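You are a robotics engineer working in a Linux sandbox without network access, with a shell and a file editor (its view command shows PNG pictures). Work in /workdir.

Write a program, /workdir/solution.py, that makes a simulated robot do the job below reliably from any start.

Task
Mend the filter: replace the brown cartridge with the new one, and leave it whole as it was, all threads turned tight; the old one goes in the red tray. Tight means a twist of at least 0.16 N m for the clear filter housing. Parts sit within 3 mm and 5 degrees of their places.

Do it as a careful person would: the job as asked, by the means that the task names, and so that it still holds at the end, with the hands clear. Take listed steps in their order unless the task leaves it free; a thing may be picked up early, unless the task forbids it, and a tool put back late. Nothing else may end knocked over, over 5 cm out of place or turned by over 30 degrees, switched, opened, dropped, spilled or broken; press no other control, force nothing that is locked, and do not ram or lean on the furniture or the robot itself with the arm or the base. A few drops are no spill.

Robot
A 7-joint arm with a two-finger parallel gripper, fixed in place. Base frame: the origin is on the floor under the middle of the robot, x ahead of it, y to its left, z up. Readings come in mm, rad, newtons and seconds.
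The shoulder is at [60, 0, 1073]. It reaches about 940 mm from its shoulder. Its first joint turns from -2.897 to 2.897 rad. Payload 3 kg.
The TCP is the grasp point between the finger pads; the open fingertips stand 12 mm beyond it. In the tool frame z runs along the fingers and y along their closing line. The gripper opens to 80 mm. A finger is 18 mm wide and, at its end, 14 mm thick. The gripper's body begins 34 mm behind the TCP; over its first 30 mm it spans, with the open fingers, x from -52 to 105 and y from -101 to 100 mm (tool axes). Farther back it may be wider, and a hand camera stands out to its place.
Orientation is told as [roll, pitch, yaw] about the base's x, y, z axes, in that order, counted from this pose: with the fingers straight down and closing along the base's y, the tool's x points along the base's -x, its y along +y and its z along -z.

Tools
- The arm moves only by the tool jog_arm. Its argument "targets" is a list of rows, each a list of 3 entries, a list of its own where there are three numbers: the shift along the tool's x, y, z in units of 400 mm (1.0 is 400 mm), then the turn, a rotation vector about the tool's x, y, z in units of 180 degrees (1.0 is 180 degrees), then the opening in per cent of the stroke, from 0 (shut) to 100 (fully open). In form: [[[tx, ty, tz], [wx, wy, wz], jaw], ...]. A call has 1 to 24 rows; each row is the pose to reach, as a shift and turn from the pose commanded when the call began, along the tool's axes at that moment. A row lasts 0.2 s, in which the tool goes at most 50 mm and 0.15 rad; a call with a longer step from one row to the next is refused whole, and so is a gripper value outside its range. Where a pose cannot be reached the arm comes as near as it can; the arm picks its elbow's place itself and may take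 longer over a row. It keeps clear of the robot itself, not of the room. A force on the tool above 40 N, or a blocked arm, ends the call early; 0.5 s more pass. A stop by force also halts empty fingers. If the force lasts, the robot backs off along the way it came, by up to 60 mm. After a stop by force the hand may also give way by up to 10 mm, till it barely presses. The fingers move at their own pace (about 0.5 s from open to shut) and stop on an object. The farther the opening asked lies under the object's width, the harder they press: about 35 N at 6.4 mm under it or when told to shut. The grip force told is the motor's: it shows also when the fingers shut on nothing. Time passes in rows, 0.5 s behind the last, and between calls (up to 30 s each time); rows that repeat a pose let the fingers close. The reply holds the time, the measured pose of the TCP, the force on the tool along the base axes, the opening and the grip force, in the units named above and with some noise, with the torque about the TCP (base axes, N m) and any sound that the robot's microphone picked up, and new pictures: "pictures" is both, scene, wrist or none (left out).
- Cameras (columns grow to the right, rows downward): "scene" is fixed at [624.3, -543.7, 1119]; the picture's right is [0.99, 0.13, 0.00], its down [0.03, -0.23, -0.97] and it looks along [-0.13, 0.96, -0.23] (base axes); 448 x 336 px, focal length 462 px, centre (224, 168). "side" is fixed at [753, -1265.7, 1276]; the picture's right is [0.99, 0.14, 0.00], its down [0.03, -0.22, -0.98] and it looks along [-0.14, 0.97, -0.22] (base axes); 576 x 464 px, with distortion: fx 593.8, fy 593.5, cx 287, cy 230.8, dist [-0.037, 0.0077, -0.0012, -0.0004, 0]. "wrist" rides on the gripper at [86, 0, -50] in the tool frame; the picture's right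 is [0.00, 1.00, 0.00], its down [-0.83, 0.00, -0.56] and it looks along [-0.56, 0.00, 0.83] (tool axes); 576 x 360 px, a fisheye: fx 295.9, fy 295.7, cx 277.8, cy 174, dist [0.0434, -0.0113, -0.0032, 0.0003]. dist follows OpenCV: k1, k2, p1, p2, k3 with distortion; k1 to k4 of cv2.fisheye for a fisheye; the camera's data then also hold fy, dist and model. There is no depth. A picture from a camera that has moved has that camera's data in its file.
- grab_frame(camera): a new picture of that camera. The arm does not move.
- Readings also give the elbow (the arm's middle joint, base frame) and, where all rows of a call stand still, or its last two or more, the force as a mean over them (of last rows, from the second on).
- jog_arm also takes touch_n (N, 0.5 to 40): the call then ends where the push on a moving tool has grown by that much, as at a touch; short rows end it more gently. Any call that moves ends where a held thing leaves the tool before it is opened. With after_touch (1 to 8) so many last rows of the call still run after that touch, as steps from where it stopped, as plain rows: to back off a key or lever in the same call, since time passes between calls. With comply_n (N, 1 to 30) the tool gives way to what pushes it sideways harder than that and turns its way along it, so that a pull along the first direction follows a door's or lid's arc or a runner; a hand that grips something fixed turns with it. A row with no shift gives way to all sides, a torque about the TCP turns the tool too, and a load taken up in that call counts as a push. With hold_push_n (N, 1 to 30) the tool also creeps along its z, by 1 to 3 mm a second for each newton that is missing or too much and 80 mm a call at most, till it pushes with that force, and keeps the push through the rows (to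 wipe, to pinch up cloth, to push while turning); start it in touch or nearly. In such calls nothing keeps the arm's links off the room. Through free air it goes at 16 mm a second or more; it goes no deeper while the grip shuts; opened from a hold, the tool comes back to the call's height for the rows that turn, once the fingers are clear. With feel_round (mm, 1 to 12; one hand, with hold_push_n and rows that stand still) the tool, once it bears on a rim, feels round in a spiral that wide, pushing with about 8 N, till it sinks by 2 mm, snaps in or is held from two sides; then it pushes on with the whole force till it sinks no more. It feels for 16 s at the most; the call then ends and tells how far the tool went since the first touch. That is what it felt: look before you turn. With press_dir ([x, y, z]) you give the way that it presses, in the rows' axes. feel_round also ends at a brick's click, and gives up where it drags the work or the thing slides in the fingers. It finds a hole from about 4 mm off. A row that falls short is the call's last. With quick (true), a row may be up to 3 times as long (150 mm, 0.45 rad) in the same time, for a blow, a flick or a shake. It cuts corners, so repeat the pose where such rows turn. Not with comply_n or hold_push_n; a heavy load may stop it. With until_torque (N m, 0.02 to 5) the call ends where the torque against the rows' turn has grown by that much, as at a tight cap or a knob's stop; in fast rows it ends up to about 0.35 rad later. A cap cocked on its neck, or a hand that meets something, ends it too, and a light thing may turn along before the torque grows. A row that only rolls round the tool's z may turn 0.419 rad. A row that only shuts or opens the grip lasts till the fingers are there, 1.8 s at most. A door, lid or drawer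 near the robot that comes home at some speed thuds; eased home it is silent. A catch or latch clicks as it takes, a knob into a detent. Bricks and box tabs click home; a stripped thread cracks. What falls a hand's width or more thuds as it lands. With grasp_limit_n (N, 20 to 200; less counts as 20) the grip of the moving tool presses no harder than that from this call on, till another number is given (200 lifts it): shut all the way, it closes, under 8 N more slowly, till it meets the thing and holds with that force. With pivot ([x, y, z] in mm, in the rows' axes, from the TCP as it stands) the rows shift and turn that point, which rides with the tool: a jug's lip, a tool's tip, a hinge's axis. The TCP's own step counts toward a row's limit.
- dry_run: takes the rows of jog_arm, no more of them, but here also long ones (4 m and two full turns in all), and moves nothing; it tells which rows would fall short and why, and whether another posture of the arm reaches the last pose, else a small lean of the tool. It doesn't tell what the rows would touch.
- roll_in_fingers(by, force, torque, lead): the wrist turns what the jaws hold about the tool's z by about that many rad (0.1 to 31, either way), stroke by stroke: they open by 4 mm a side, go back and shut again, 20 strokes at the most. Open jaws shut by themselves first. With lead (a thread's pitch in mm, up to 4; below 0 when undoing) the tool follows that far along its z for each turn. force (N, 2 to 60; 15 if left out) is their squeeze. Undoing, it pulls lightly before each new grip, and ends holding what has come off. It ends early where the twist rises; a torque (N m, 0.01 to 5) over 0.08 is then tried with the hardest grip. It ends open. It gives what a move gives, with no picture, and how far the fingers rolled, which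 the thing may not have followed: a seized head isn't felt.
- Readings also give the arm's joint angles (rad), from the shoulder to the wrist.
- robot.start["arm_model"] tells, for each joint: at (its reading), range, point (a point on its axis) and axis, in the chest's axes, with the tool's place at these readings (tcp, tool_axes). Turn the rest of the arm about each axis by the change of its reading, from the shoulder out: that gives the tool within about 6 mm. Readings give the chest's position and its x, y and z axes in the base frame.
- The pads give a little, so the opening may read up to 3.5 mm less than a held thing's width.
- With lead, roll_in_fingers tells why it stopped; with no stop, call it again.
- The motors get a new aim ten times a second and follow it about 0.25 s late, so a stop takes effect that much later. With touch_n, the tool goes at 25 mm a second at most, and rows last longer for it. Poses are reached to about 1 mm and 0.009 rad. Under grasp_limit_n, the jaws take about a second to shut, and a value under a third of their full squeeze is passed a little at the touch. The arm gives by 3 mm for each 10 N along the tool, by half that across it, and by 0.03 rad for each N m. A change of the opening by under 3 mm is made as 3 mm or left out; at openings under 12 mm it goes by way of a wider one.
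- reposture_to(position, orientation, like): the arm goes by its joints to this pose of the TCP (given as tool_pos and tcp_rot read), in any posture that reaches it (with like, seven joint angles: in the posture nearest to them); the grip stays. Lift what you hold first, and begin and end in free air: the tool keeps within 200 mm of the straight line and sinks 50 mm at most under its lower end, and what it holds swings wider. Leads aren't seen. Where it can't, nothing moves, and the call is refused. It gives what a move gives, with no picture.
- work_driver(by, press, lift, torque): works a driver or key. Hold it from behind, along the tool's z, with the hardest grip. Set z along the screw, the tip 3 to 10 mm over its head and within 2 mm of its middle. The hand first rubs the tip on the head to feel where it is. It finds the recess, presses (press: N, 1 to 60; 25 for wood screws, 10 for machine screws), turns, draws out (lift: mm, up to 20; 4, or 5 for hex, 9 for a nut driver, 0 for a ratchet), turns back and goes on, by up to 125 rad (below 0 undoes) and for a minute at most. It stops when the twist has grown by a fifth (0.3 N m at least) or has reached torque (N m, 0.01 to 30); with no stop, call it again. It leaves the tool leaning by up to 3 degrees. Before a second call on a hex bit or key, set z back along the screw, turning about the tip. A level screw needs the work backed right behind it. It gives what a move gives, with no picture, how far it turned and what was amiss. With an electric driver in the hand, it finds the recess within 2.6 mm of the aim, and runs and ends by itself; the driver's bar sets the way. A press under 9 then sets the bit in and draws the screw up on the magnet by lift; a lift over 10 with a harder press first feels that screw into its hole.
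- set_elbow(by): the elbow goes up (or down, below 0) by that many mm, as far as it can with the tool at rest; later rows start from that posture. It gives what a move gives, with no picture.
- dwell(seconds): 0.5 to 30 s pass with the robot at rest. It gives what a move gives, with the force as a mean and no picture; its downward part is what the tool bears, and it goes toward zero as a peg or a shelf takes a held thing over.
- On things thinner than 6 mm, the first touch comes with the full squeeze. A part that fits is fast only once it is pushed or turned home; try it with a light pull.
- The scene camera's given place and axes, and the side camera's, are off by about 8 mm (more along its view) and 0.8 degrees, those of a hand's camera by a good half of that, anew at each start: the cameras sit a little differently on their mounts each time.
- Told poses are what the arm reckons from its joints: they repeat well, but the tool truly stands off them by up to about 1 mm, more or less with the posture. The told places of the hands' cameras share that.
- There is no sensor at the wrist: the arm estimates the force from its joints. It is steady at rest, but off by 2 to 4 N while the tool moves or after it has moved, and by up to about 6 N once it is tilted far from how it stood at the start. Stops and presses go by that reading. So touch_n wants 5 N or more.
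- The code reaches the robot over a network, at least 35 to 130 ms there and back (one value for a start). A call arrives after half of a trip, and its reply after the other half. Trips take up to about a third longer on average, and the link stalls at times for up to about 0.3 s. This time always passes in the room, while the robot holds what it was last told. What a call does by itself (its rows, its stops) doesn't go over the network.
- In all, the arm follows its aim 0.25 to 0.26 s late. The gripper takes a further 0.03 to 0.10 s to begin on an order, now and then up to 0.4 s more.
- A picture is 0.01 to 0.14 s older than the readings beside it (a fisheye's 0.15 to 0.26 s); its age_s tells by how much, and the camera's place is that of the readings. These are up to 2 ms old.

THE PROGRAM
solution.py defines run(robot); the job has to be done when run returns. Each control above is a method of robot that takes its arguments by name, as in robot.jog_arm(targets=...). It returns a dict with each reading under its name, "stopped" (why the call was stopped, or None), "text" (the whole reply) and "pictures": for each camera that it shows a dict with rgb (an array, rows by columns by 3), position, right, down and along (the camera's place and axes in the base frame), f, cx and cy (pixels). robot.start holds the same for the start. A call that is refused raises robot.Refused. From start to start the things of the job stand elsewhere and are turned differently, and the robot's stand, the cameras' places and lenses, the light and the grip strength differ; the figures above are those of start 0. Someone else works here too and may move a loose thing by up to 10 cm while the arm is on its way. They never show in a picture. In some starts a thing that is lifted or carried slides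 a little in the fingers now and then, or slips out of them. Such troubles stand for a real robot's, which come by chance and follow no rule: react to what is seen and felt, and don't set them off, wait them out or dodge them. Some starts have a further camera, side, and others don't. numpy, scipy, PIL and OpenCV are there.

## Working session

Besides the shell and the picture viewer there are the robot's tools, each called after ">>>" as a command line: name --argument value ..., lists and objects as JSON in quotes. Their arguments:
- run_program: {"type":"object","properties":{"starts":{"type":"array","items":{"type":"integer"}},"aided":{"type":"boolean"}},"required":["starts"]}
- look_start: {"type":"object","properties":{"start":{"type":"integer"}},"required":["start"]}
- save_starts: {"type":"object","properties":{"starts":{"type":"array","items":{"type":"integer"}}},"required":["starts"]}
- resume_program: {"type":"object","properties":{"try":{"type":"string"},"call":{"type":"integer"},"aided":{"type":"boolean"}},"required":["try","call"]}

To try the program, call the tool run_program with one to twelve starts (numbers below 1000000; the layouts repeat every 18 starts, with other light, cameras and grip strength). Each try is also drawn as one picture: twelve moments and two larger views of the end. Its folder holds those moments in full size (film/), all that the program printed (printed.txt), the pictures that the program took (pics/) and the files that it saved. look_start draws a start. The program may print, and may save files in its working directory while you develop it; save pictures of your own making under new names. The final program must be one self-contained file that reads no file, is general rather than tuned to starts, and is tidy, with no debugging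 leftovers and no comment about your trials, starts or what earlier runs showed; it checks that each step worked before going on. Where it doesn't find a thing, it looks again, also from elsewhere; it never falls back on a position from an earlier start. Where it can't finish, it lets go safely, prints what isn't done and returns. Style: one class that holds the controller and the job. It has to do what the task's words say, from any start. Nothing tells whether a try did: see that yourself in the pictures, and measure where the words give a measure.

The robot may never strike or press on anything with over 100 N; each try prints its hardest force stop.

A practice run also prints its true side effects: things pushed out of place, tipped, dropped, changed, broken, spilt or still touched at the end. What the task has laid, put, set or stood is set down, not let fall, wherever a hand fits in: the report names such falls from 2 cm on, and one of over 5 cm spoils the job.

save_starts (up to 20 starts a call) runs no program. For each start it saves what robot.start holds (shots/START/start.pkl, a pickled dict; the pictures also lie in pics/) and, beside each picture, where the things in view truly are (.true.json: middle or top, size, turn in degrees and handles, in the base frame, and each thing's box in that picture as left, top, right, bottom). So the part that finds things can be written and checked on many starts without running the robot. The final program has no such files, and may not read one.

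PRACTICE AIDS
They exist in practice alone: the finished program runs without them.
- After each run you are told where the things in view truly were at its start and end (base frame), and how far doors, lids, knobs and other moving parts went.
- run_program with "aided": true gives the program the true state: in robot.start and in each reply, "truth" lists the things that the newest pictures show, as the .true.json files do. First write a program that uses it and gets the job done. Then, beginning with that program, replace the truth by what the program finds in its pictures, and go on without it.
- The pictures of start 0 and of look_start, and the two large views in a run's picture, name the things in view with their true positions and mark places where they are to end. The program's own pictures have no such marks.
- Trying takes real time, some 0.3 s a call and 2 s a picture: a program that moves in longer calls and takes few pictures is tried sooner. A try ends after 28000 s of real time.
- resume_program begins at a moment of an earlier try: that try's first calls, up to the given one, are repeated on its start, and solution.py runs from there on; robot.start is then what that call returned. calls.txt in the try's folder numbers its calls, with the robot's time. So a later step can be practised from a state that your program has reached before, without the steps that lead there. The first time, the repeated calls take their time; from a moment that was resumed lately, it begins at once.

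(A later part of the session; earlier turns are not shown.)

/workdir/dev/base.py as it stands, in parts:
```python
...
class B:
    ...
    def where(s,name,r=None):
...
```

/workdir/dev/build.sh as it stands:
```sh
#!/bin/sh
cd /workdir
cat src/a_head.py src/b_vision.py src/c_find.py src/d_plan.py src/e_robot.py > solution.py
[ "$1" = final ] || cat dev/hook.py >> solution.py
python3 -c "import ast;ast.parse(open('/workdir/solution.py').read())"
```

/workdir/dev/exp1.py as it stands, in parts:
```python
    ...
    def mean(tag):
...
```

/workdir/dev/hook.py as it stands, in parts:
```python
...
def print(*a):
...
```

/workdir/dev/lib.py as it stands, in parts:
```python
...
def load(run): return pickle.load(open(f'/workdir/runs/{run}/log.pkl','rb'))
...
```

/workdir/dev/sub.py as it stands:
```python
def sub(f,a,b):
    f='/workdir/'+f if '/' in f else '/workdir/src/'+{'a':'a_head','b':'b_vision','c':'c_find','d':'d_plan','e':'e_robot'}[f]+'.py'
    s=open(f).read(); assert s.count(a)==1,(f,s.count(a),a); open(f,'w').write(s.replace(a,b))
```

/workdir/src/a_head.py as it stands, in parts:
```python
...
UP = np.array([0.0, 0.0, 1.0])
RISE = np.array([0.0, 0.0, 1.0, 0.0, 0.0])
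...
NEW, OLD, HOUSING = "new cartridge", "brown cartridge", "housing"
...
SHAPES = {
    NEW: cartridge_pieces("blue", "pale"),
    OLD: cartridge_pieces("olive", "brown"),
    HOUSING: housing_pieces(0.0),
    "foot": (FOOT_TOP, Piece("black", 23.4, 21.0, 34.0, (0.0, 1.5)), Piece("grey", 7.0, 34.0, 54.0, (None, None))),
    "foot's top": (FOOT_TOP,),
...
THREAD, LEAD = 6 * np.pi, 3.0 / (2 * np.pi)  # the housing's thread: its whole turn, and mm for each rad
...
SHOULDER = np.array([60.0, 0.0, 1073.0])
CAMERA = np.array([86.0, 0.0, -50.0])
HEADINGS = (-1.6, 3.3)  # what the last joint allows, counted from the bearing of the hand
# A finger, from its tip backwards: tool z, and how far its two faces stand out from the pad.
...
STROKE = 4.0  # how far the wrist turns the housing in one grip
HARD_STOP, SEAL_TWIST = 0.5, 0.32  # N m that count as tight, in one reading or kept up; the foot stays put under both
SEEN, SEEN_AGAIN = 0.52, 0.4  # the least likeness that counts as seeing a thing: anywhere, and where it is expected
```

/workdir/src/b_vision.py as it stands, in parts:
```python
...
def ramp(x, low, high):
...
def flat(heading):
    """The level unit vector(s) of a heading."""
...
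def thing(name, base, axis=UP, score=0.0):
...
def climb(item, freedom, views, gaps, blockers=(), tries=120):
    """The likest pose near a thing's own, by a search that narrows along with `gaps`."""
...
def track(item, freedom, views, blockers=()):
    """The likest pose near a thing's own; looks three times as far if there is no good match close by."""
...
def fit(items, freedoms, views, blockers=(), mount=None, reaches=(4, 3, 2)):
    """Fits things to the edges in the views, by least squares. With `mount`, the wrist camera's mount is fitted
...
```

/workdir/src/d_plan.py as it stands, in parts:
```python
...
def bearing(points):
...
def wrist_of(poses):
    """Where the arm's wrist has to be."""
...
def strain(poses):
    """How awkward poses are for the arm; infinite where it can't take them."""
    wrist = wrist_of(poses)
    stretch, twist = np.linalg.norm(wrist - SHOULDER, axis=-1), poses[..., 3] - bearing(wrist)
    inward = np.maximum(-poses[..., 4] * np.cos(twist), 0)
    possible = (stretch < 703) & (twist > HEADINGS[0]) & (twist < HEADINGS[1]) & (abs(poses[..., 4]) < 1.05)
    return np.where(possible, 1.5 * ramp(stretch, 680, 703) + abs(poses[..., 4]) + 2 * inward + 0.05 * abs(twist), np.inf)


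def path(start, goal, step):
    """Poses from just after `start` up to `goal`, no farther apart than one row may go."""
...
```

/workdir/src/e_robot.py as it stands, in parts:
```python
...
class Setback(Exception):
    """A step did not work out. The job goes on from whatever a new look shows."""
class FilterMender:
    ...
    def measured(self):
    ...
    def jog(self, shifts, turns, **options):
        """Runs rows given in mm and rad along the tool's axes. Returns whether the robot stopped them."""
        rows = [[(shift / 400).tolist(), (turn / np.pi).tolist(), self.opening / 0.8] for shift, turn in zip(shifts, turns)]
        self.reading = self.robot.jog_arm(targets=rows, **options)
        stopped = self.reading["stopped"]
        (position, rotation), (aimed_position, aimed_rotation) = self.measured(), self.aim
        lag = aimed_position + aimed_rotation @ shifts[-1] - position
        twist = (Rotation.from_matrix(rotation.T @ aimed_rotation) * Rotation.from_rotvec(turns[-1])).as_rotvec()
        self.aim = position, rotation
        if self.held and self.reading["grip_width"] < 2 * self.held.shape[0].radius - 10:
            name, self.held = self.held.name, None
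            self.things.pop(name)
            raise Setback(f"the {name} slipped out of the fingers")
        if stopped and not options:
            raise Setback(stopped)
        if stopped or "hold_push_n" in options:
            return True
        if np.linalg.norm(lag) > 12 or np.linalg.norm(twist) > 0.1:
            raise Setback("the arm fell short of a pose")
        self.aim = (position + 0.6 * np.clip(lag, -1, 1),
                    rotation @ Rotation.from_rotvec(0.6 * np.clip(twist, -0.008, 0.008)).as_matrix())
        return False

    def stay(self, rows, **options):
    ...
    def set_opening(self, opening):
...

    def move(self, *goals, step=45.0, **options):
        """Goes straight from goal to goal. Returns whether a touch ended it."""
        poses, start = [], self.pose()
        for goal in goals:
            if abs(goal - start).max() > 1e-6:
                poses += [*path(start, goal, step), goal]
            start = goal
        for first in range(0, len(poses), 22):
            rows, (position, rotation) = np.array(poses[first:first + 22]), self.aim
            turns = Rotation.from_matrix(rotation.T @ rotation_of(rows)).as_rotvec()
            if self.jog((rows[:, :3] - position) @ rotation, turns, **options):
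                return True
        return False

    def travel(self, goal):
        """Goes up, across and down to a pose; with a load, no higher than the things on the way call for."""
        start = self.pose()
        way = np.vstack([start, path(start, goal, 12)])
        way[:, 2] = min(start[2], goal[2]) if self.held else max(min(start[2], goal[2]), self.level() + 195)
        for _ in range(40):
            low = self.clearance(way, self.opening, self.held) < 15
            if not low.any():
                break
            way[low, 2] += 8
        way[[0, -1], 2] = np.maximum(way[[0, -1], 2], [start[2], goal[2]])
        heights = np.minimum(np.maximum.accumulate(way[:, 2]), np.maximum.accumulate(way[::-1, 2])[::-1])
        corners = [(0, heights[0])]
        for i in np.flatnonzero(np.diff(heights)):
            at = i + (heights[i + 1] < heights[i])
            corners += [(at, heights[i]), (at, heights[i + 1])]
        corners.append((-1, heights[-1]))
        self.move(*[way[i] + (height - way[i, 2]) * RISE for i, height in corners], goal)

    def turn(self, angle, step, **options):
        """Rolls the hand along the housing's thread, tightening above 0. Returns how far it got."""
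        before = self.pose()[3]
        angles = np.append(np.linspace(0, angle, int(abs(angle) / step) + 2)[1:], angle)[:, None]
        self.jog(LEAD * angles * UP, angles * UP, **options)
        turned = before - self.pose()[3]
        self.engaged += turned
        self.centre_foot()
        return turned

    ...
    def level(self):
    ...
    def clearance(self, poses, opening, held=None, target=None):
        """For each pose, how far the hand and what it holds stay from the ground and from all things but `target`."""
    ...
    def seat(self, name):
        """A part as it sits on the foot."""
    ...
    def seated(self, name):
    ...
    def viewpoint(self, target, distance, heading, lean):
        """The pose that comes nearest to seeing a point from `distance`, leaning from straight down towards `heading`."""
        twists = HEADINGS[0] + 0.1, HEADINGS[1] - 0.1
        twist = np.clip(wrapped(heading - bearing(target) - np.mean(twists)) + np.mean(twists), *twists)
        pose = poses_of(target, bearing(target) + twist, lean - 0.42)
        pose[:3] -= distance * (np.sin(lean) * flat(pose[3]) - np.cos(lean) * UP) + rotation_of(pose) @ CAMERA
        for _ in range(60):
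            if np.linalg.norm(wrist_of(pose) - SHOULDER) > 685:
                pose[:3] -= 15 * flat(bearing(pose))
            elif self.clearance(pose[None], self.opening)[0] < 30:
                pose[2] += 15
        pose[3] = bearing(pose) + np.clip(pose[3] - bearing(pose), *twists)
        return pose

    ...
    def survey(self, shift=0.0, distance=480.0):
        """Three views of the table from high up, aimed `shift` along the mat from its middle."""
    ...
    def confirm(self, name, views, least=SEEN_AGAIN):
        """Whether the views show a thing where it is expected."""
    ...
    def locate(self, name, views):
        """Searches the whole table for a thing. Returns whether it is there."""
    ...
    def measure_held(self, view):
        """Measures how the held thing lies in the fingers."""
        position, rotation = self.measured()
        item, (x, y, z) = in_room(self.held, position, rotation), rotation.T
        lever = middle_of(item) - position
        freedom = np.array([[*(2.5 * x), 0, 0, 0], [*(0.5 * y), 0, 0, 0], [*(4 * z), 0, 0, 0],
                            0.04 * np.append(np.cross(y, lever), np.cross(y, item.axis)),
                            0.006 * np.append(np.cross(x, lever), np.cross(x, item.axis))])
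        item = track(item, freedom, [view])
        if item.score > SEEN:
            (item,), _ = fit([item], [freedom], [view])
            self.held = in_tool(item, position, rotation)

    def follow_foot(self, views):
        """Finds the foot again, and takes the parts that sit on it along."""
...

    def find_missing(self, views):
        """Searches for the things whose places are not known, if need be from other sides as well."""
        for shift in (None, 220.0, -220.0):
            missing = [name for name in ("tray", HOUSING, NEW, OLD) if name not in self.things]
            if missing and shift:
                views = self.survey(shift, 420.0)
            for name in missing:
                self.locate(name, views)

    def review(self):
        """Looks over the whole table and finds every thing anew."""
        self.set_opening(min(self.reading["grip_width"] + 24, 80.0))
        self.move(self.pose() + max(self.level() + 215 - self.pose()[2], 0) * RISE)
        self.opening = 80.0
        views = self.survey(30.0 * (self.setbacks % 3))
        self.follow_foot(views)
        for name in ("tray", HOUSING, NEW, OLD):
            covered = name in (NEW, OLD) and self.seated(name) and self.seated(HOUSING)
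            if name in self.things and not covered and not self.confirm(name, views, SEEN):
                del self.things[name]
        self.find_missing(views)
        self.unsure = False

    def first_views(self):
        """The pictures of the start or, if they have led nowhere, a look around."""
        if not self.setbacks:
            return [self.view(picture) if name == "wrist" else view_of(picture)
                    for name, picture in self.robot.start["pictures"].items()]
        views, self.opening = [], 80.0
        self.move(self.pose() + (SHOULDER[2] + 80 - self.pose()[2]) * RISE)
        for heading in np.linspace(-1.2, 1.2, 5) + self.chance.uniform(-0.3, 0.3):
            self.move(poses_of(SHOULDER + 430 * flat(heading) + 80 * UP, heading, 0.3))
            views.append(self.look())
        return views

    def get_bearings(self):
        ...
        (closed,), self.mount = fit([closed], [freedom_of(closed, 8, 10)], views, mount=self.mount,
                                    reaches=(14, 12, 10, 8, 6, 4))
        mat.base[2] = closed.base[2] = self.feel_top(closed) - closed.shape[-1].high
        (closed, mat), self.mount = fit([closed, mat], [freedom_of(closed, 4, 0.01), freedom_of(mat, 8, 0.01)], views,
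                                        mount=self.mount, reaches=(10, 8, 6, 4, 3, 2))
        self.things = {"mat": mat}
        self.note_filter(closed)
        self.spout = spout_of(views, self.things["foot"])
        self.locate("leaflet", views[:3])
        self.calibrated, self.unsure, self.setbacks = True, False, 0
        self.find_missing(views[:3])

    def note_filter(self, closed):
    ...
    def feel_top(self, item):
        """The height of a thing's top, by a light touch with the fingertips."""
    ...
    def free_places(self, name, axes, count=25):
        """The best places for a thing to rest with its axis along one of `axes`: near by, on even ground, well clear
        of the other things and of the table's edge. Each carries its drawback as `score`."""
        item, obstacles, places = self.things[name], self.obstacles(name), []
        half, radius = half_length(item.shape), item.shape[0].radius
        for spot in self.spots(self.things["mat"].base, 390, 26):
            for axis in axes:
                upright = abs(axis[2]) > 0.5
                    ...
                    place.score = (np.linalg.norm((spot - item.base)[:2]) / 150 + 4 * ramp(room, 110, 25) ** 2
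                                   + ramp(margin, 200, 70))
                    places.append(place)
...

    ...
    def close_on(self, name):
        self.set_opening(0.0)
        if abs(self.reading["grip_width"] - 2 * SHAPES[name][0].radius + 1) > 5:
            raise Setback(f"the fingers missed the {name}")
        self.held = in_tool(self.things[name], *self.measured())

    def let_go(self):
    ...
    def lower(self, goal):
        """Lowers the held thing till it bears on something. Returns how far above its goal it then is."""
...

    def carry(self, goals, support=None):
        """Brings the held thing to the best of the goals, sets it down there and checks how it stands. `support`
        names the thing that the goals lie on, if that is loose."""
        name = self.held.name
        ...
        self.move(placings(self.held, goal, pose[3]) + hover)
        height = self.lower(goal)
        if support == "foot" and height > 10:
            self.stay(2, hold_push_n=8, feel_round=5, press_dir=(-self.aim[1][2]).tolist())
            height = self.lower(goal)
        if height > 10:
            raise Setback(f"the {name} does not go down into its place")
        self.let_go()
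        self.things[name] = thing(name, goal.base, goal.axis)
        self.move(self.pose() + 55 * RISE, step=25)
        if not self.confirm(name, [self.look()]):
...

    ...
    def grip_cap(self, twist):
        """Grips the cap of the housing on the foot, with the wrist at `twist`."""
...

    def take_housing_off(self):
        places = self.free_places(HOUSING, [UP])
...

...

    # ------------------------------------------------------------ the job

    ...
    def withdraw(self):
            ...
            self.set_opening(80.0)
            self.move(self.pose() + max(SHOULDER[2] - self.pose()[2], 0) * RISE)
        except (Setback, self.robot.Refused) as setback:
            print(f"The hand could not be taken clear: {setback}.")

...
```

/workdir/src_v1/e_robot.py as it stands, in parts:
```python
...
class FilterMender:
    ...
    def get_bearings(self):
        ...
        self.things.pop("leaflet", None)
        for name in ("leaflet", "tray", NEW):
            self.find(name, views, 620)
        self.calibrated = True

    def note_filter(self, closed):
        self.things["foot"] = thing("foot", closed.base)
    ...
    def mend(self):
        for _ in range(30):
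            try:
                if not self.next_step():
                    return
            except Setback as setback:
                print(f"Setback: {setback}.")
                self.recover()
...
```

```bash
cd /workdir; grep -v "^  #" runs/021_start4/trace.txt | cut -c1-420 | tail -n +10
```

```text
   note True p5 new cartridge [381.48 598.21 790.38] [0. 0. 1.] 0.94 true [383.0, 599.0, 789.0] tilt 0 yaw 90.0
   mount [-2.63  4.57  0.48] [ 0.64  0.32 -0.56] foot [469.53 433.96 738.7 ] true [470.0, 435.0, 830.0] tilt 0 yaw -45.0
> approach housing -0.19 0.0 cpu 10
   note True p6 housing [469.64 434.   830.28] [0. 0. 1.] 0.83 true [470.0, 435.0, 830.0] tilt 0 yaw -45.0
   note True p7 housing [469.37 433.78 830.31] [0. 0. 1.] 0.92 true [470.0, 435.0, 830.0] tilt 0 yaw -45.0
    gripped z 886.5 mean [0.21, 4.73, 0.09] w 56.9
    lift 1.5 z 886.5 mean [1.21, 3.93, -3.67] w 56.9
    lift 3.0 z 886.5 mean [2.21, 4.91, -7.7] w 56.9
    lift 4.5 z 886.8 mean [0.86, 4.53, -15.55] w 56.9
    lift 6.0 z 898.8 mean [1.03, 0.32, -23.85] w 56.9
    lift 8.0 z 893.8 mean [1.24, 0.64, -24.19] w 56.9
    lifted true [471.0, 433.0, 837.0] tilt 0 yaw -45.0 [('filter foot', [483.0, 427.0, 778.0], -45.0), ('blue filter mat', [474.0, 438.0, 734.0], -45.0), ('tap filter leaflet', [601.0, 754.0, 863.0], -35.0)]
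    down z 886.9 mean [0.18, -1.27, -21.61] w 56.9
    down true [471.0, 434.0, 830.0] tilt 0 yaw -45.0 [('filter foot', [483.0, 428.0, 771.0], -45.0), ('blue filter mat', [474.0, 438.0, 734.0], -45.0), ('tap filter leaflet', [601.0, 754.0, 863.0], -35.0)]
    eng 1.50 z 894.9 mean [-0.06, 0.11, 1.04] w 57.4
      pulled touch=True z 894.9 mean [-0.17, 0.04, 1.01] w 57.4
    eng 1.00 z 895.1 mean [-0.61, 1.67, 0.29] w 57.4
      pulled touch=True z 895.1 mean [-1.05, 0.98, -0.01] w 57.4
    eng 0.50 z 895.4 mean [-0.31, -1.95, 1.41] w 57.4
      pulled touch=True z 895.4 mean [-0.43, 1.1, 0.97] w 57.4
    pulled true [470.0, 434.0, 838.0] tilt 0 yaw -72.0 [('filter foot', [482.0, 428.0, 771.0], -45.0), ('blue filter mat', [473.0, 438.0, 734.0], -45.0), ('tap filter leaflet', [601.0, 754.0, 863.0], -35.0)]
    eng -0.00 z 895.7 mean [0.22, -1.4, 0.31] w 57.4
      pulled touch=False z 900.0 mean [-1.32, 1.14, -1.8] w 57.4
    eng -0.50 z 895.8 mean [1.36, -0.26, 0.93] w 57.4
      pulled touch=False z 900.8 mean [1.34, 0.47, -0.5] w 57.4
    eng -1.00 z 895.7 mean [-1.29, -2.33, -2.94] w 57.3
      pulled touch=False z 900.9 mean [0.36, 1.27, -1.79] w 57.3
    pulled true [470.0, 434.0, 844.0] tilt 0 yaw 12.0 [('filter foot', [484.0, 433.0, 771.0], -20.0), ('blue filter mat', [473.0, 438.0, 734.0], -45.0), ('tap filter leaflet', [601.0, 754.0, 863.0], -35.0)]
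    free true [471.0, 434.0, 855.0] tilt 0 yaw 39.0 [('filter foot', [482.0, 439.0, 771.0], 7.0), ('blue filter mat', [473.0, 438.0, 734.0], -45.0), ('tap filter leaflet', [601.0, 754.0, 863.0], -35.0)]
    free z 912.8 mean [0.79, -0.03, -1.51] w 57.1
   lowered 0.4
  == 0 0 0 height 0.4
    low z 895.7 mean [-0.54, 0.77, -2.84] w 57.0
      pulled touch=False z 910.4 mean [0.43, 0.49, -1.66] w 57.0
   lowered 0.2
  == 0 2 0 height 0.2
    low z 895.9 mean [-5.95, -2.9, -1.38] w 57.0
      pulled touch=False z 910.0 mean [0.6, -0.23, -0.87] w 57.0
   lowered 0.3
  == 0 3.2 0 height 0.3
    low z 895.9 mean [-6.94, -0.54, -0.92] w 57.0
      pulled touch=False z 910.3 mean [-1.25, 1.07, -0.56] w 57.0
   lowered 3.3
  == 0 -3.2 0 height 3.3
    low z 898.3 mean [0.89, 0.19, -0.03] w 56.9
clock: 239.6
tool_pos: [470.2, 433.5, 895.6]
tcp_rot: [-0.003, -0.005, 2.808]
contact_force: [-2.1, -2.7, 0.9]
mean force: [1.27, 0.24, 6.08]
ft_torque: [0.31, 0.01, 0.15]
grip_width: 56.9
grasp_force: 36.2
joint angles: [0.555, 0.391, 0.264, 2.04, -0.14, 0.728, -1.902]
elbow: [214.0, 121.1, 1335.0]
joints allow a turn about the tool's z of: [4.712, -2.269]
the tool went since the first touch: [0.1, 0.0, 0.0]
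chest position: [-0.2, -0.1, 1072.9]
chest axes: [[1.0, 0.0, 0.0001], [0.0, 1.0, 0.0001], [-0.0001, -0.0001, 1.0]]
stopped in row 2: it sank and bears again, or is held from two sides; the commanded pose is now the measured one
    felt z 895.6 mean [-1.95, -2.69, 0.76] w 56.9
     now [  0.1   -0.41 -16.89]
      pulled touch=False z 909.3 mean [-0.23, -0.01, -0.96] w 56.9
   lowered 0.5
  == 1 3.2 0 height 0.5
    low z 895.8 mean [3.59, 5.02, -2.74] w 56.9
      pulled touch=False z 910.6 mean [-0.33, 0.22, -1.57] w 56.9
   lowered 3.1
  == 1 -4.2 0 height 3.1
    low z 898.5 mean [0.7, 0.93, 1.08] w 56.9
clock: 272.2
tool_pos: [470.2, 433.0, 895.6]
tcp_rot: [0.005, -0.005, 2.806]
contact_force: [-0.3, 1.3, 0.8]
mean force: [-0.28, 0.72, 7.41]
ft_torque: [-0.25, 0.17, 0.26]
grip_width: 56.9
grasp_force: 35.9
joint angles: [0.545, 0.394, 0.276, 2.035, -0.152, 0.74, -1.894]
elbow: [214.9, 119.9, 1334.0]
joints allow a turn about the tool's z of: [4.712, -2.269]
the tool went since the first touch: [-1.3, -4.9, -2.9]
chest position: [-0.1, -0.0, 1072.9]
chest axes: [[1.0, 0.0, 0.0], [0.0, 1.0, 0.0], [0.0, 0.0, 1.0]]
stopped in row 2: it sank and bears again, or is held from two sides; the commanded pose is now the measured one
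    felt z 895.6 mean [-0.28, 1.09, 0.33] w 56.9
     now [  0.1   -0.91 -16.89]
      pulled touch=True z 895.8 mean [1.64, 1.29, 0.11] w 56.9
      pulled again touch=False z 909.3 mean [-0.12, -0.05, -1.97] w 56.9
   lowered 0.7
  == 0 0 0.03 height 0.7
    low z 896.3 mean [-4.06, -0.78, -1.87] w 56.9
      pulled touch=False z 911.2 mean [-0.16, 1.02, -2.6] w 56.9
   lowered 2.0
  == 0 0 -0.05 height 2.0
    low z 897.6 mean [-1.72, 1.12, 0.97] w 56.9
clock: 321.5
tool_pos: [470.6, 433.2, 896.4]
tcp_rot: [0.002, 0.045, 2.808]
contact_force: [-3.6, -4.5, 9.9]
mean force: [1.34, 0.38, 7.12]
ft_torque: [-0.26, -0.03, 0.11]
grip_width: 56.9
grasp_force: 36.7
joint angles: [0.527, 0.389, 0.3, 2.049, -0.236, 0.714, -1.826]
elbow: [214.1, 117.8, 1335.0]
joints allow a turn about the tool's z of: [4.712, -2.269]
the tool went since the first touch: [6.4, -3.0, -1.0]
chest position: [-0.3, -0.3, 1072.9]
chest axes: [[1.0, 0.0, 0.0002], [0.0, 1.0, 0.0003], [-0.0002, -0.0003, 1.0]]
    felt z 896.4 mean [-3.55, -4.38, 9.87] w 56.9
     now [  0.5   -0.71 -16.09]
      pulled touch=False z 905.2 mean [0.02, 0.54, -0.34] w 56.9
    before drop true [467.0, 435.0, 854.0] tilt 2 yaw 37.0 [('filter foot', [483.0, 439.0, 771.0], 7.0), ('blue filter mat', [474.0, 438.0, 734.0], -45.0), ('tap filter leaflet', [601.0, 754.0, 863.0], -35.0)]
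    dropped from 6 true [470.0, 433.0, 839.0] tilt 0 yaw 38.0 [('filter foot', [483.0, 439.0, 771.0], 7.0), ('blue filter mat', [474.0, 438.0, 734.0], -45.0), ('tap filter leaflet', [601.0, 754.0, 863.0], -35.0)]
   top 908.5 seen 899.7002023014295
```

```bash
cd /workdir; sed -n '/eng 0.50/,/free z/p' runs/021_start4/trace.txt | cut -c1-170; sed -n '/== 1 -4.2/,/== 0 0 0.03/p' runs/021_start4/trace.txt | grep "^  #" | cut -c1-170
```

```text
    eng 0.50 z 895.4 mean [-0.31, -1.95, 1.41] w 57.4
  #92 t155.6 n7 {'touch_n': 7} [469.9, 433.9, 895.4] [-0.004, -0.001, 0.819] F [-0.5, 0.5, 1.0] Tz 0.07 w 57.4 q7 -0.04 stopped in row 5: the force on the tool changed by
  #93 t157.1 n0 {'seconds': 1.0} [469.9, 433.9, 895.4] [-0.003, -0.004, 0.82] F [-0.4, 1.4, 0.9] Tz 0.09 w 57.4 q7 -0.04  
      pulled touch=True z 895.4 mean [-0.43, 1.1, 0.97] w 57.4
  #94 t157.9 n1  [469.9, 433.9, 895.4] [-0.003, -0.004, 0.82] F [-0.4, 1.4, 1.0] Tz 0.07 w 57.4 q7 -0.04  
  #95 pic 10
    pulled true [470.0, 434.0, 838.0] tilt 0 yaw -72.0 [('filter foot', [482.0, 428.0, 771.0], -45.0), ('blue filter mat', [473.0, 438.0, 734.0], -45.0), ('tap filter lea
  #96 t158.9 n2  [470.0, 434.0, 895.4] [-0.003, -0.002, 0.81] F [-0.7, -2.2, 1.0] Tz 0.19 w 57.4 q7 -0.03  
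  #97 t160.2 n3  [470.9, 434.0, 895.8] [0.005, -0.005, 1.313] F [0.1, -1.2, 0.1] Tz 0.12 w 57.4 q7 -0.51  
  #98 t161.8 n0 {'seconds': 1.0} [470.9, 434.4, 895.7] [0.004, -0.005, 1.313] F [0.3, -1.4, 0.1] Tz 0.13 w 57.4 q7 -0.51  
    eng -0.00 z 895.7 mean [0.22, -1.4, 0.31] w 57.4
  #99 t163.8 n7 {'touch_n': 7} [470.3, 434.3, 900.2] [0.009, -0.012, 1.313] F [-1.2, 1.1, -1.8] Tz 0.09 w 57.4 q7 -0.52  
  #100 t165.4 n0 {'seconds': 1.0} [470.3, 434.3, 900.0] [0.009, -0.012, 1.313] F [-1.4, 1.2, -1.8] Tz 0.08 w 57.4 q7 -0.52  
      pulled touch=False z 900.0 mean [-1.32, 1.14, -1.8] w 57.4
  #101 t167.1 n6  [470.1, 434.3, 895.9] [0.005, -0.005, 1.313] F [-1.0, 0.7, -0.9] Tz 0.1 w 57.4 q7 -0.50  
  #102 t168.3 n3  [469.9, 433.9, 895.8] [0.001, -0.005, 1.812] F [1.4, -0.2, 0.8] Tz -0.04 w 57.4 q7 -0.97  
  #103 t169.8 n0 {'seconds': 1.0} [470.0, 433.8, 895.8] [0.001, -0.005, 1.812] F [1.4, -0.2, 1.0] Tz -0.01 w 57.4 q7 -0.97  
    eng -0.50 z 895.8 mean [1.36, -0.26, 0.93] w 57.4
  #104 t171.8 n7 {'touch_n': 7} [470.2, 433.9, 901.0] [0.001, -0.005, 1.812] F [1.3, 0.4, -0.6] Tz -0.01 w 57.4 q7 -0.97  
  #105 t173.3 n0 {'seconds': 1.0} [470.1, 433.9, 900.8] [0.001, -0.004, 1.812] F [1.4, 0.5, -0.6] Tz -0.02 w 57.4 q7 -0.97  
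      pulled touch=False z 900.8 mean [1.34, 0.47, -0.5] w 57.4
  #106 t175.3 n7  [470.0, 433.9, 895.6] [0.001, -0.005, 1.812] F [-0.3, -0.4, -0.8] Tz 0.11 w 57.4 q7 -0.97  
  #107 t176.4 n3  [470.2, 433.6, 895.7] [0.0, -0.003, 2.302] F [-1.3, -2.1, -3.0] Tz -0.12 w 57.3 q7 -1.42  
  #108 t178.0 n0 {'seconds': 1.0} [470.2, 433.6, 895.7] [0.0, -0.002, 2.304] F [-1.3, -2.4, -2.9] Tz -0.09 w 57.3 q7 -1.43  
    eng -1.00 z 895.7 mean [-1.29, -2.33, -2.94] w 57.3
  #109 t179.9 n7 {'touch_n': 7} [469.8, 434.3, 901.1] [0.0, -0.002, 2.313] F [0.3, 1.3, -1.8] Tz 0.07 w 57.3 q7 -1.44  
  #110 t181.4 n0 {'seconds': 1.0} [469.8, 434.2, 900.9] [0.002, -0.002, 2.313] F [0.4, 1.3, -1.8] Tz 0.09 w 57.3 q7 -1.44  
      pulled touch=False z 900.9 mean [0.36, 1.27, -1.79] w 57.3
  #111 t182.2 n1  [469.8, 434.2, 901.0] [0.002, -0.002, 2.313] F [0.4, 1.2, -1.8] Tz 0.07 w 57.3 q7 -1.44  
  #112 pic 11
    pulled true [470.0, 434.0, 844.0] tilt 0 yaw 12.0 [('filter foot', [484.0, 433.0, 771.0], -20.0), ('blue filter mat', [473.0, 438.0, 734.0], -45.0), ('tap filter leaf
  #113 t184.2 n7  [470.2, 433.6, 895.8] [0.0, -0.003, 2.311] F [0.7, -1.5, -2.0] Tz 0.1 w 57.3 q7 -1.43  
  #114 t185.4 n3  [469.4, 433.6, 895.8] [-0.001, -0.005, 2.796] F [-2.0, 1.3, -3.7] Tz -0.32 w 57.1 q7 -1.90  
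  #115 t187.9 n10  [470.3, 434.2, 912.9] [-0.004, -0.004, 2.812] F [0.8, 0.0, -1.5] Tz 0.03 w 57.1 q7 -1.92  
  #116 t188.7 n1  [470.2, 434.2, 912.7] [-0.004, -0.004, 2.812] F [0.8, 0.0, -1.6] Tz 0.02 w 57.1 q7 -1.92  
  #117 pic 12
    free true [471.0, 434.0, 855.0] tilt 0 yaw 39.0 [('filter foot', [482.0, 439.0, 771.0], 7.0), ('blue filter mat', [473.0, 438.0, 734.0], -45.0), ('tap filter leaflet'
  #118 t190.3 n0 {'seconds': 1.0} [470.2, 434.2, 912.8] [-0.004, -0.004, 2.812] F [0.7, 0.0, -1.5] Tz 0.05 w 57.1 q7 -1.92  
    free z 912.8 mean [0.79, -0.03, -1.51] w 57.1
  #158 t265.2 n0 {'seconds': 1.0} [471.5, 438.2, 898.5] [0.003, -0.005, 2.806] F [0.7, 0.9, 1.1] Tz 0.16 w 56.9 q7 -1.89  
  #159 t272.2 n2 {'hold_push_n': 8, 'feel_round': 5, 'press_dir': [0.004999979166692707, -0.002999958000136399, 0.9999830000856662]} [470.2, 433.0, 895.6] [0.005, -0.005,
  #160 t273.7 n0 {'seconds': 1.0} [470.2, 433.1, 895.6] [0.005, -0.005, 2.806] F [-0.4, 1.0, 0.1] Tz 0.28 w 56.9 q7 -1.89  
  #161 t275.2 n16 {'touch_n': 7} [470.2, 433.5, 896.0] [0.003, -0.005, 2.806] F [1.5, 1.3, -0.2] Tz 0.2 w 56.9 q7 -1.89 stopped in row 5: the force on the tool changed by
  #162 t276.7 n0 {'seconds': 1.0} [470.3, 433.6, 895.8] [0.003, -0.005, 2.806] F [1.6, 1.4, 0.2] Tz 0.19 w 56.9 q7 -1.89  
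  #163 t277.7 n2  [470.3, 433.6, 895.8] [0.005, -0.005, 2.806] F [1.6, 1.3, 0.1] Tz 0.18 w 56.9 q7 -1.89  
  #164 t278.9 n3  [470.6, 433.1, 895.7] [-0.002, -0.005, -3.081] F [0.0, 0.4, -1.0] Tz 0.07 w 56.9 q7 -2.26  
  #165 t279.8 n2  [470.5, 433.1, 895.7] [-0.002, -0.005, -3.081] F [0.0, 0.2, -1.4] Tz 0.08 w 56.9 q7 -2.26  
  #166 t283.6 n16 {'touch_n': 7} [470.6, 432.7, 909.3] [0.0, -0.005, -3.083] F [-0.1, -0.1, -2.0] Tz -0.02 w 56.9 q7 -2.27  
  #167 t285.1 n0 {'seconds': 1.0} [470.5, 432.7, 909.3] [0.0, -0.005, -3.081] F [-0.1, -0.1, -2.0] Tz -0.01 w 56.9 q7 -2.27  
  #168 t286.7 n5  [470.3, 434.0, 912.5] [-0.002, -0.007, 2.812] F [0.5, -1.6, -0.6] Tz -0.07 w 56.9 q7 -1.90  
  #169 t287.6 n2  [474.0, 432.8, 912.2] [0.001, -0.038, 2.812] F [0.3, 1.0, -0.8] Tz 0.07 w 56.9 q7 -1.94  
  #170 t289.0 n4 {'touch_n': 7} [473.9, 433.3, 903.4] [0.0, -0.037, 2.813] F [1.1, -0.4, -2.0] Tz 0.27 w 56.9 q7 -1.93  
  #171 t290.7 n13 {'touch_n': 6} [471.0, 433.3, 896.4] [-0.002, -0.032, 2.813] F [-4.3, -2.8, -1.4] Tz -0.03 w 56.9 q7 -1.92 stopped in row 6: the force on the tool chang
```

```bash
cd /workdir; cat > solution.py <<'EOF'
import numpy as np
def run(robot):
    s = robot.start
    print(s['tool_pos'], s['tcp_rot'], s['joint angles'])
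    r = robot.dry_run(targets=[[[0.2, 0, -0.2], [0, 0, 0], 100]]); print({k: v for k, v in r.items() if k != 'truth'})
    r = robot.dry_run(targets=[[[-0.2, 0, 0.1], [0, 0, 0], 100]]); print({k: v for k, v in r.items() if k != 'truth'})
    p = s['tool_pos']; b = float(np.arctan2(p[1], p[0] - 60))
    r = robot.reposture_to(position=[60 + 480 * np.cos(b), 480 * np.sin(b), 1100], orientation=[0, 0, b], like=[b, 0, 0, 2.0, 0, 1.1, 0])
    print(r['text'])
EOF
```

```text
(no output)
```

>>> resume_program --try "020_start9" --call 55 --aided true

```text
start 9: the program ran to its end; ended at 105 s after 3 calls; force stops 0; side effects: none; picture: runs/022_start9/film.png
truly, at the start (base frame, mm): new cartridge middle [514.0, 671.0, 750.0], turned -45.0 degrees; clear filter housing middle [506.0, 470.0, 830.0], turned -45.0 degrees; brown cartridge middle [506.0, 470.0, 823.0], turned -45.0 degrees; red tray top [651.0, 332.0, 742.0], turned -45.0 degrees
truly, at the end (base frame, mm): new cartridge middle [378.0, 624.0, 758.0], turned 101.0 degrees; clear filter housing middle [506.0, 470.0, 830.0], turned -45.0 degrees; brown cartridge middle [506.0, 470.0, 823.0], turned -45.0 degrees; red tray top [651.0, 332.0, 742.0], turned -45.0 degrees; filter foot middle [518.0, 464.0, 771.0], turned -45.0 degrees; blue filter mat middle [509.0, 474.0, 734.0], turned -45.0 degrees
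[384.4, 610.9, 954.2] [0.0, 0.438, 1.197] [1.103, 1.365, -0.065, 0.103, 0.014, 2.11, -0.117]
{'stopped': None, 'text': 'would fall short: row 1 (row 1: joint 4 at its end (1 is at the shoulder); short by 95.0 mm and 0.0 rad; another posture of the arm reaches the last pose)', 'would fall short': 'row 1 (row 1: joint 4 at its end (1 is at the shoulder); short by 95.0 mm and 0.0 rad; another posture of the arm reaches the last pose)', 'pictures': {}}
{'stopped': None, 'text': 'would fall short: row 1 (row 1: the arm is stretched; short by 65.0 mm and 0.0 rad; no clear posture reaches the last pose from here; it does with the tool turned by [0.489, -0.192, 0.0] rad about the base axes)', 'would fall short': 'row 1 (row 1: the arm is stretched; short by 65.0 mm and 0.0 rad; no clear posture reaches the last pose from here; it does with the tool turned by [0.489, -0.192, 0.0] rad about the base axes)', 'pictures': {}}
clock: 104.5
tool_pos: [285.1, 423.4, 1100.0]
tcp_rot: [0.002, -0.002, 1.086]
contact_force: [-0.4, -1.9, -0.1]
ft_torque: [0.27, -0.14, 0.0]
grip_width: 79.9
grasp_force: 0.1
joint angles: [1.103, -0.225, -0.021, 2.246, -0.003, 1.121, -0.002]
elbow: [66.0, 8.0, 1398.8]
chest position: [0.0, -0.1, 1073.1]
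chest axes: [[1.0, 0.0, 0.0], [0.0, 1.0, 0.0001], [0.0, -0.0001, 1.0]]
```

```bash
cd /workdir/dev; cat > ed1.py <<'EOF'
from sub import sub
sub('a', '''CAMERA = np.array([86.0, 0.0, -50.0])
''', '''STRETCH = 703.0  # how far the wrist may be from the shoulder
CAMERA = np.array([86.0, 0.0, -50.0])
''')
sub('d', '''    possible = (stretch < 703) & (twist > HEADINGS[0]) & (twist < HEADINGS[1]) & (abs(poses[..., 4]) < 1.05)
    return np.where(possible, 1.5 * ramp(stretch, 680, 703) + abs(poses[..., 4]) + 2 * inward + 0.05 * abs(twist), np.inf)
''', '''    possible = (stretch < STRETCH) & (twist > HEADINGS[0]) & (twist < HEADINGS[1]) & (abs(poses[..., 4]) < 1.05)
    cost = 1.5 * ramp(stretch, STRETCH - 23, STRETCH) + abs(poses[..., 4]) + 2 * inward + 0.05 * abs(twist)
    return np.where(possible, cost, np.inf)


def within_reach(poses, stretch=STRETCH + 7):
    """The poses, drawn towards the robot as far as the arm's length calls for."""
    poses = poses.copy()
    for _ in range(4):
        wrist = wrist_of(poses)
        excess = np.maximum(np.linalg.norm(wrist - SHOULDER, axis=-1, keepdims=True) - stretch, 0)
        poses[..., :3] -= excess * flat(bearing(wrist))
    return poses
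''')
sub('e', '''        if self.held and self.reading["grip_width"] < 2 * self.held.shape[0].radius - 10:
            name, self.held = self.held.name, None
            self.things.pop(name)
            raise Setback(f"the {name} slipped out of the fingers")
        if stopped and not options:
            raise Setback(stopped)
''', '''        if self.held and not self.grips(self.held.name):
            name, self.held = self.held.name, None
            self.things.pop(name)
            raise Setback(f"the {name} slipped out of the fingers")
        if stopped and (not options or "left the tool" in stopped):
            raise Setback(stopped)
''')
sub('e', '''    def move(self, *goals, step=45.0, **options):
        """Goes straight from goal to goal. Returns whether a touch ended it."""
        poses, start = [], self.pose()
        for goal in goals:
            if abs(goal - start).max() > 1e-6:
                poses += [*path(start, goal, step), goal]
            start = goal
        for first in range(0, len(poses), 22):
            rows, (position, rotation) = np.array(poses[first:first + 22]), self.aim
''', '''    def grips(self, name):
        return abs(self.reading["grip_width"] - 2 * SHAPES[name][0].radius + 1) < 5

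    def move(self, *goals, step=None, **options):
        """Goes straight from goal to goal, gently with a load. Returns whether a touch ended it."""
        poses, start = [], self.pose()
        for goal in goals:
            if abs(goal - start).max() > 1e-6:
                poses += [*path(start, goal, step or (12.0 if self.held else 36.0)), goal]
            start = goal
        for first in range(0, len(poses), 22):
            rows, (position, rotation) = within_reach(np.array(poses[first:first + 22])), self.aim
''')
sub('e', '''            low = self.clearance(way, self.opening, self.held) < 15
''', '''            low = self.clearance(within_reach(way), self.opening, self.held) < 15
''')
sub('e', '''    def turn(self, angle, step, **options):
        """Rolls the hand along the housing's thread, tightening above 0. Returns how far it got."""
        before = self.pose()[3]
        angles = np.append(np.linspace(0, angle, int(abs(angle) / step) + 2)[1:], angle)[:, None]
        self.jog(LEAD * angles * UP, angles * UP, **options)
''', '''    def turn(self, angle, step, pull=0.0, **options):
        """Rolls the hand along the housing's thread, tightening above 0, and `pull` mm higher than the thread leads
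        it. Returns how far it got."""
        before = self.pose()[3]
        angles = np.append(np.linspace(0, angle, int(abs(angle) / step) + 2)[1:], angle)[:, None]
        self.jog((LEAD * angles - pull) * UP, angles * UP, **options)
''')
sub('e', '''        for _ in range(60):
            if np.linalg.norm(wrist_of(pose) - SHOULDER) > 685:
                pose[:3] -= 15 * flat(bearing(pose))
            elif self.clearance(pose[None], self.opening)[0] < 30:
                pose[2] += 15
''', '''        for _ in range(30):
            pose = within_reach(pose, STRETCH - 20)
            if self.clearance(pose[None], self.opening)[0] > 30:
                break
            pose[2] += 15
''')
sub('e', '''        item = track(item, freedom, [view])
        if item.score > SEEN:
            (item,), _ = fit([item], [freedom], [view])
''', '''        unmoved, item = climb(item, 0.25 * freedom, [view], (3, 2.5)), track(item, freedom, [view])
        if item.score > max(SEEN, unmoved.score + 0.12):
            (item,), _ = fit([item], [freedom], [view])
''')
sub('e', '''        self.move(self.pose() + max(self.level() + 215 - self.pose()[2], 0) * RISE)
        self.opening = 80.0
        views = self.survey(30.0 * (self.setbacks % 3))
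        self.follow_foot(views)
        for name in ("tray", HOUSING, NEW, OLD):
            covered = name in (NEW, OLD) and self.seated(name) and self.seated(HOUSING)
            if name in self.things and not covered and not self.confirm(name, views, SEEN):
                del self.things[name]
        self.find_missing(views)
''', '''        self.rise_to(self.level() + 215)
        self.opening = 80.0
        views = self.survey(30.0 * (self.setbacks % 3))
        self.follow_foot(views)
        for name in ("tray", HOUSING, NEW, OLD):
            covered = name in (NEW, OLD) and self.seated(name) and self.seated(HOUSING)
            if name in self.things and not covered and not self.confirm(name, views, SEEN):
                del self.things[name]
            if name not in self.things:
                self.locate(name, views)
        self.find_missing()
''')
sub('e', '''    def find_missing(self, views):
        """Searches for the things whose places are not known, if need be from other sides as well."""
        for shift in (None, 220.0, -220.0):
            missing = [name for name in ("tray", HOUSING, NEW, OLD) if name not in self.things]
            if missing and shift:
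                views = self.survey(shift, 420.0)
            for name in missing:
                self.locate(name, views)
''', '''    def find_missing(self):
        """Searches from other sides for the things whose places are still not known."""
        for shift in (220.0, -220.0):
            missing = [name for name in ("tray", HOUSING, NEW, OLD) if name not in self.things]
            views = self.survey(shift, 420.0) if missing else []
            for name in missing:
                self.locate(name, views)
''')
sub('e', '''        self.locate("leaflet", views[:3])
        self.calibrated, self.unsure, self.setbacks = True, False, 0
        self.find_missing(views[:3])
''', '''        for name in ("leaflet", "tray", NEW):
            self.locate(name, views[:3])
        self.calibrated, self.unsure, self.setbacks = True, False, 0
        self.find_missing()
''')
sub('e', '''        self.move(self.pose() + (SHOULDER[2] + 80 - self.pose()[2]) * RISE)
''', '''        self.rise_to(SHOULDER[2] + 80)
''')
sub('e', '''            self.move(self.pose() + max(SHOULDER[2] - self.pose()[2], 0) * RISE)
''', '''            self.rise_to(SHOULDER[2])
''')
sub('e', '''    def travel(self, goal):
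''', '''    def rise_to(self, height):
        """Takes the empty hand straight up, and bends the elbow again if it has come to be straight."""
        self.move(self.pose() + max(height - self.pose()[2], 0) * RISE)
        if self.reading["joint angles"][3] < 0.6:
            heading = float(bearing(self.pose()))
            self.reading = self.robot.reposture_to(position=(SHOULDER + 480 * flat(heading) + 50 * UP).tolist(),
                                                   orientation=[0, 0, heading], like=[heading, 0, 0, 2.1, 0, 1.1, 0])
            self.aim = self.measured()

    def travel(self, goal):
''')
sub('e', '''        self.set_opening(0.0)
        if abs(self.reading["grip_width"] - 2 * SHAPES[name][0].radius + 1) > 5:
''', '''        self.set_opening(0.0)
        if not self.grips(name):
''')
sub('e', '''    def carry(self, goals, support=None):
''', '''    def set_down(self, goal, on_foot):
        """Sets the held thing down and lets go. Where it bears too early on the foot, it feels round for its way."""
        before, height = np.inf, self.lower(goal)
        while on_foot and 1.5 < height < before - 1:
            self.stay(2, hold_push_n=8, feel_round=5, press_dir=(-self.aim[1][2]).tolist())
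            before, height = height, self.lower(goal)
        if height > 12:
            raise Setback(f"the {goal.name} does not go down into its place")
        self.let_go()
        self.things[goal.name] = thing(goal.name, goal.base, goal.axis)

    def carry(self, goals, support=None):
''')
sub('e', '''        height = self.lower(goal)
        if support == "foot" and height > 10:
            self.stay(2, hold_push_n=8, feel_round=5, press_dir=(-self.aim[1][2]).tolist())
            height = self.lower(goal)
        if height > 10:
            raise Setback(f"the {name} does not go down into its place")
        self.let_go()
        self.things[name] = thing(name, goal.base, goal.axis)
''', '''        self.set_down(goal, support == "foot")
''')
sub('e', '''                                   + ramp(margin, 200, 70))''', '''                                   + 2 * ramp(margin, 200, 70))''')
a = open('/workdir/src/e_robot.py').read()
i, j = a.index('    def take_housing_off(self):'), a.index('    # ------------------------------------------------------------ the job')
a = a[:i] + '''    def comes_off(self):
        """Pulls lightly on the gripped housing. Returns whether it comes free of the thread."""
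        free = self.pose() + 15 * RISE
        for _ in range(3):
            height = self.pose()[2]
            if not self.move(free, step=1.5, touch_n=7):
                self.engaged = 0.0
                return True
            if self.pose()[2] < height + 2:
                break
        return False

    def take_housing_off(self):
        """Unscrews the housing and stands it aside. It is turned back only while the thread holds it, and with a light
        pull once it is slack, because at the thread's very start it would take the foot along."""
        places = self.free_places(HOUSING, [UP])
        self.grip_cap(-1.0)
        for strokes in range(10):
            if self.comes_off():
                self.carry(places)
                self.setbacks = 0
                return
            if strokes:
                self.let_go()
                self.grip_cap(-1.0)
            self.turn(-STROKE, 0.3, pull=1.5 * (self.engaged < THREAD - 1))
        self.let_go()
        raise Setback("the housing does not come off")

    def tighten(self, twists):
        """One stroke: a free run as far as the thread is known to be slack, then small steps that add their twists to
        the list. Returns whether the housing is tight."""
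        free_run = min(STROKE, THREAD - 0.8 - self.engaged)
        turned = self.turn(free_run, 0.2, until_torque=0.4) if free_run > 0.1 else 0.0
        for _ in range(int((STROKE - turned) / 0.03) if turned < STROKE - 0.1 else 0):
            self.turn(0.03, 0.04)
            twists.append(self.reading["ft_torque"][2])
            if twists[-1] > HARD_STOP or np.mean(twists[-8:]) > SEAL_TWIST:
                return True
        return False

    def screw_housing_on(self):
        """Turns the housing tight. Checks that the thread takes, and that the housing ends all the way down."""
        twists, firm = [0.0] * 8, False
        while not firm and self.engaged < THREAD + STROKE:
            self.grip_cap(3.0)
            firm = self.tighten(twists)
            if self.engaged < 1.5 * STROKE and self.comes_off():
                self.set_down(self.seat(HOUSING), True)
                raise Setback("the thread did not take")
            self.let_go()
        self.move(self.pose() + 45 * RISE, step=25)
        closed = thing("closed filter", self.things["foot"].base)
        self.tight = firm and self.feel_top(closed) < closed.base[2] + closed.shape[-1].high + 2
        if not self.tight:
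            self.take_housing_off()
            raise Setback("the housing did not go down tight")
        self.unsure = True

''' + a[j:]
open('/workdir/src/e_robot.py', 'w').write(a)
EOF
python3 ed1.py && cd .. && sh dev/build.sh && python3 -m pyflakes solution.py 2>/dev/null | head
```

```text
(no output)
```

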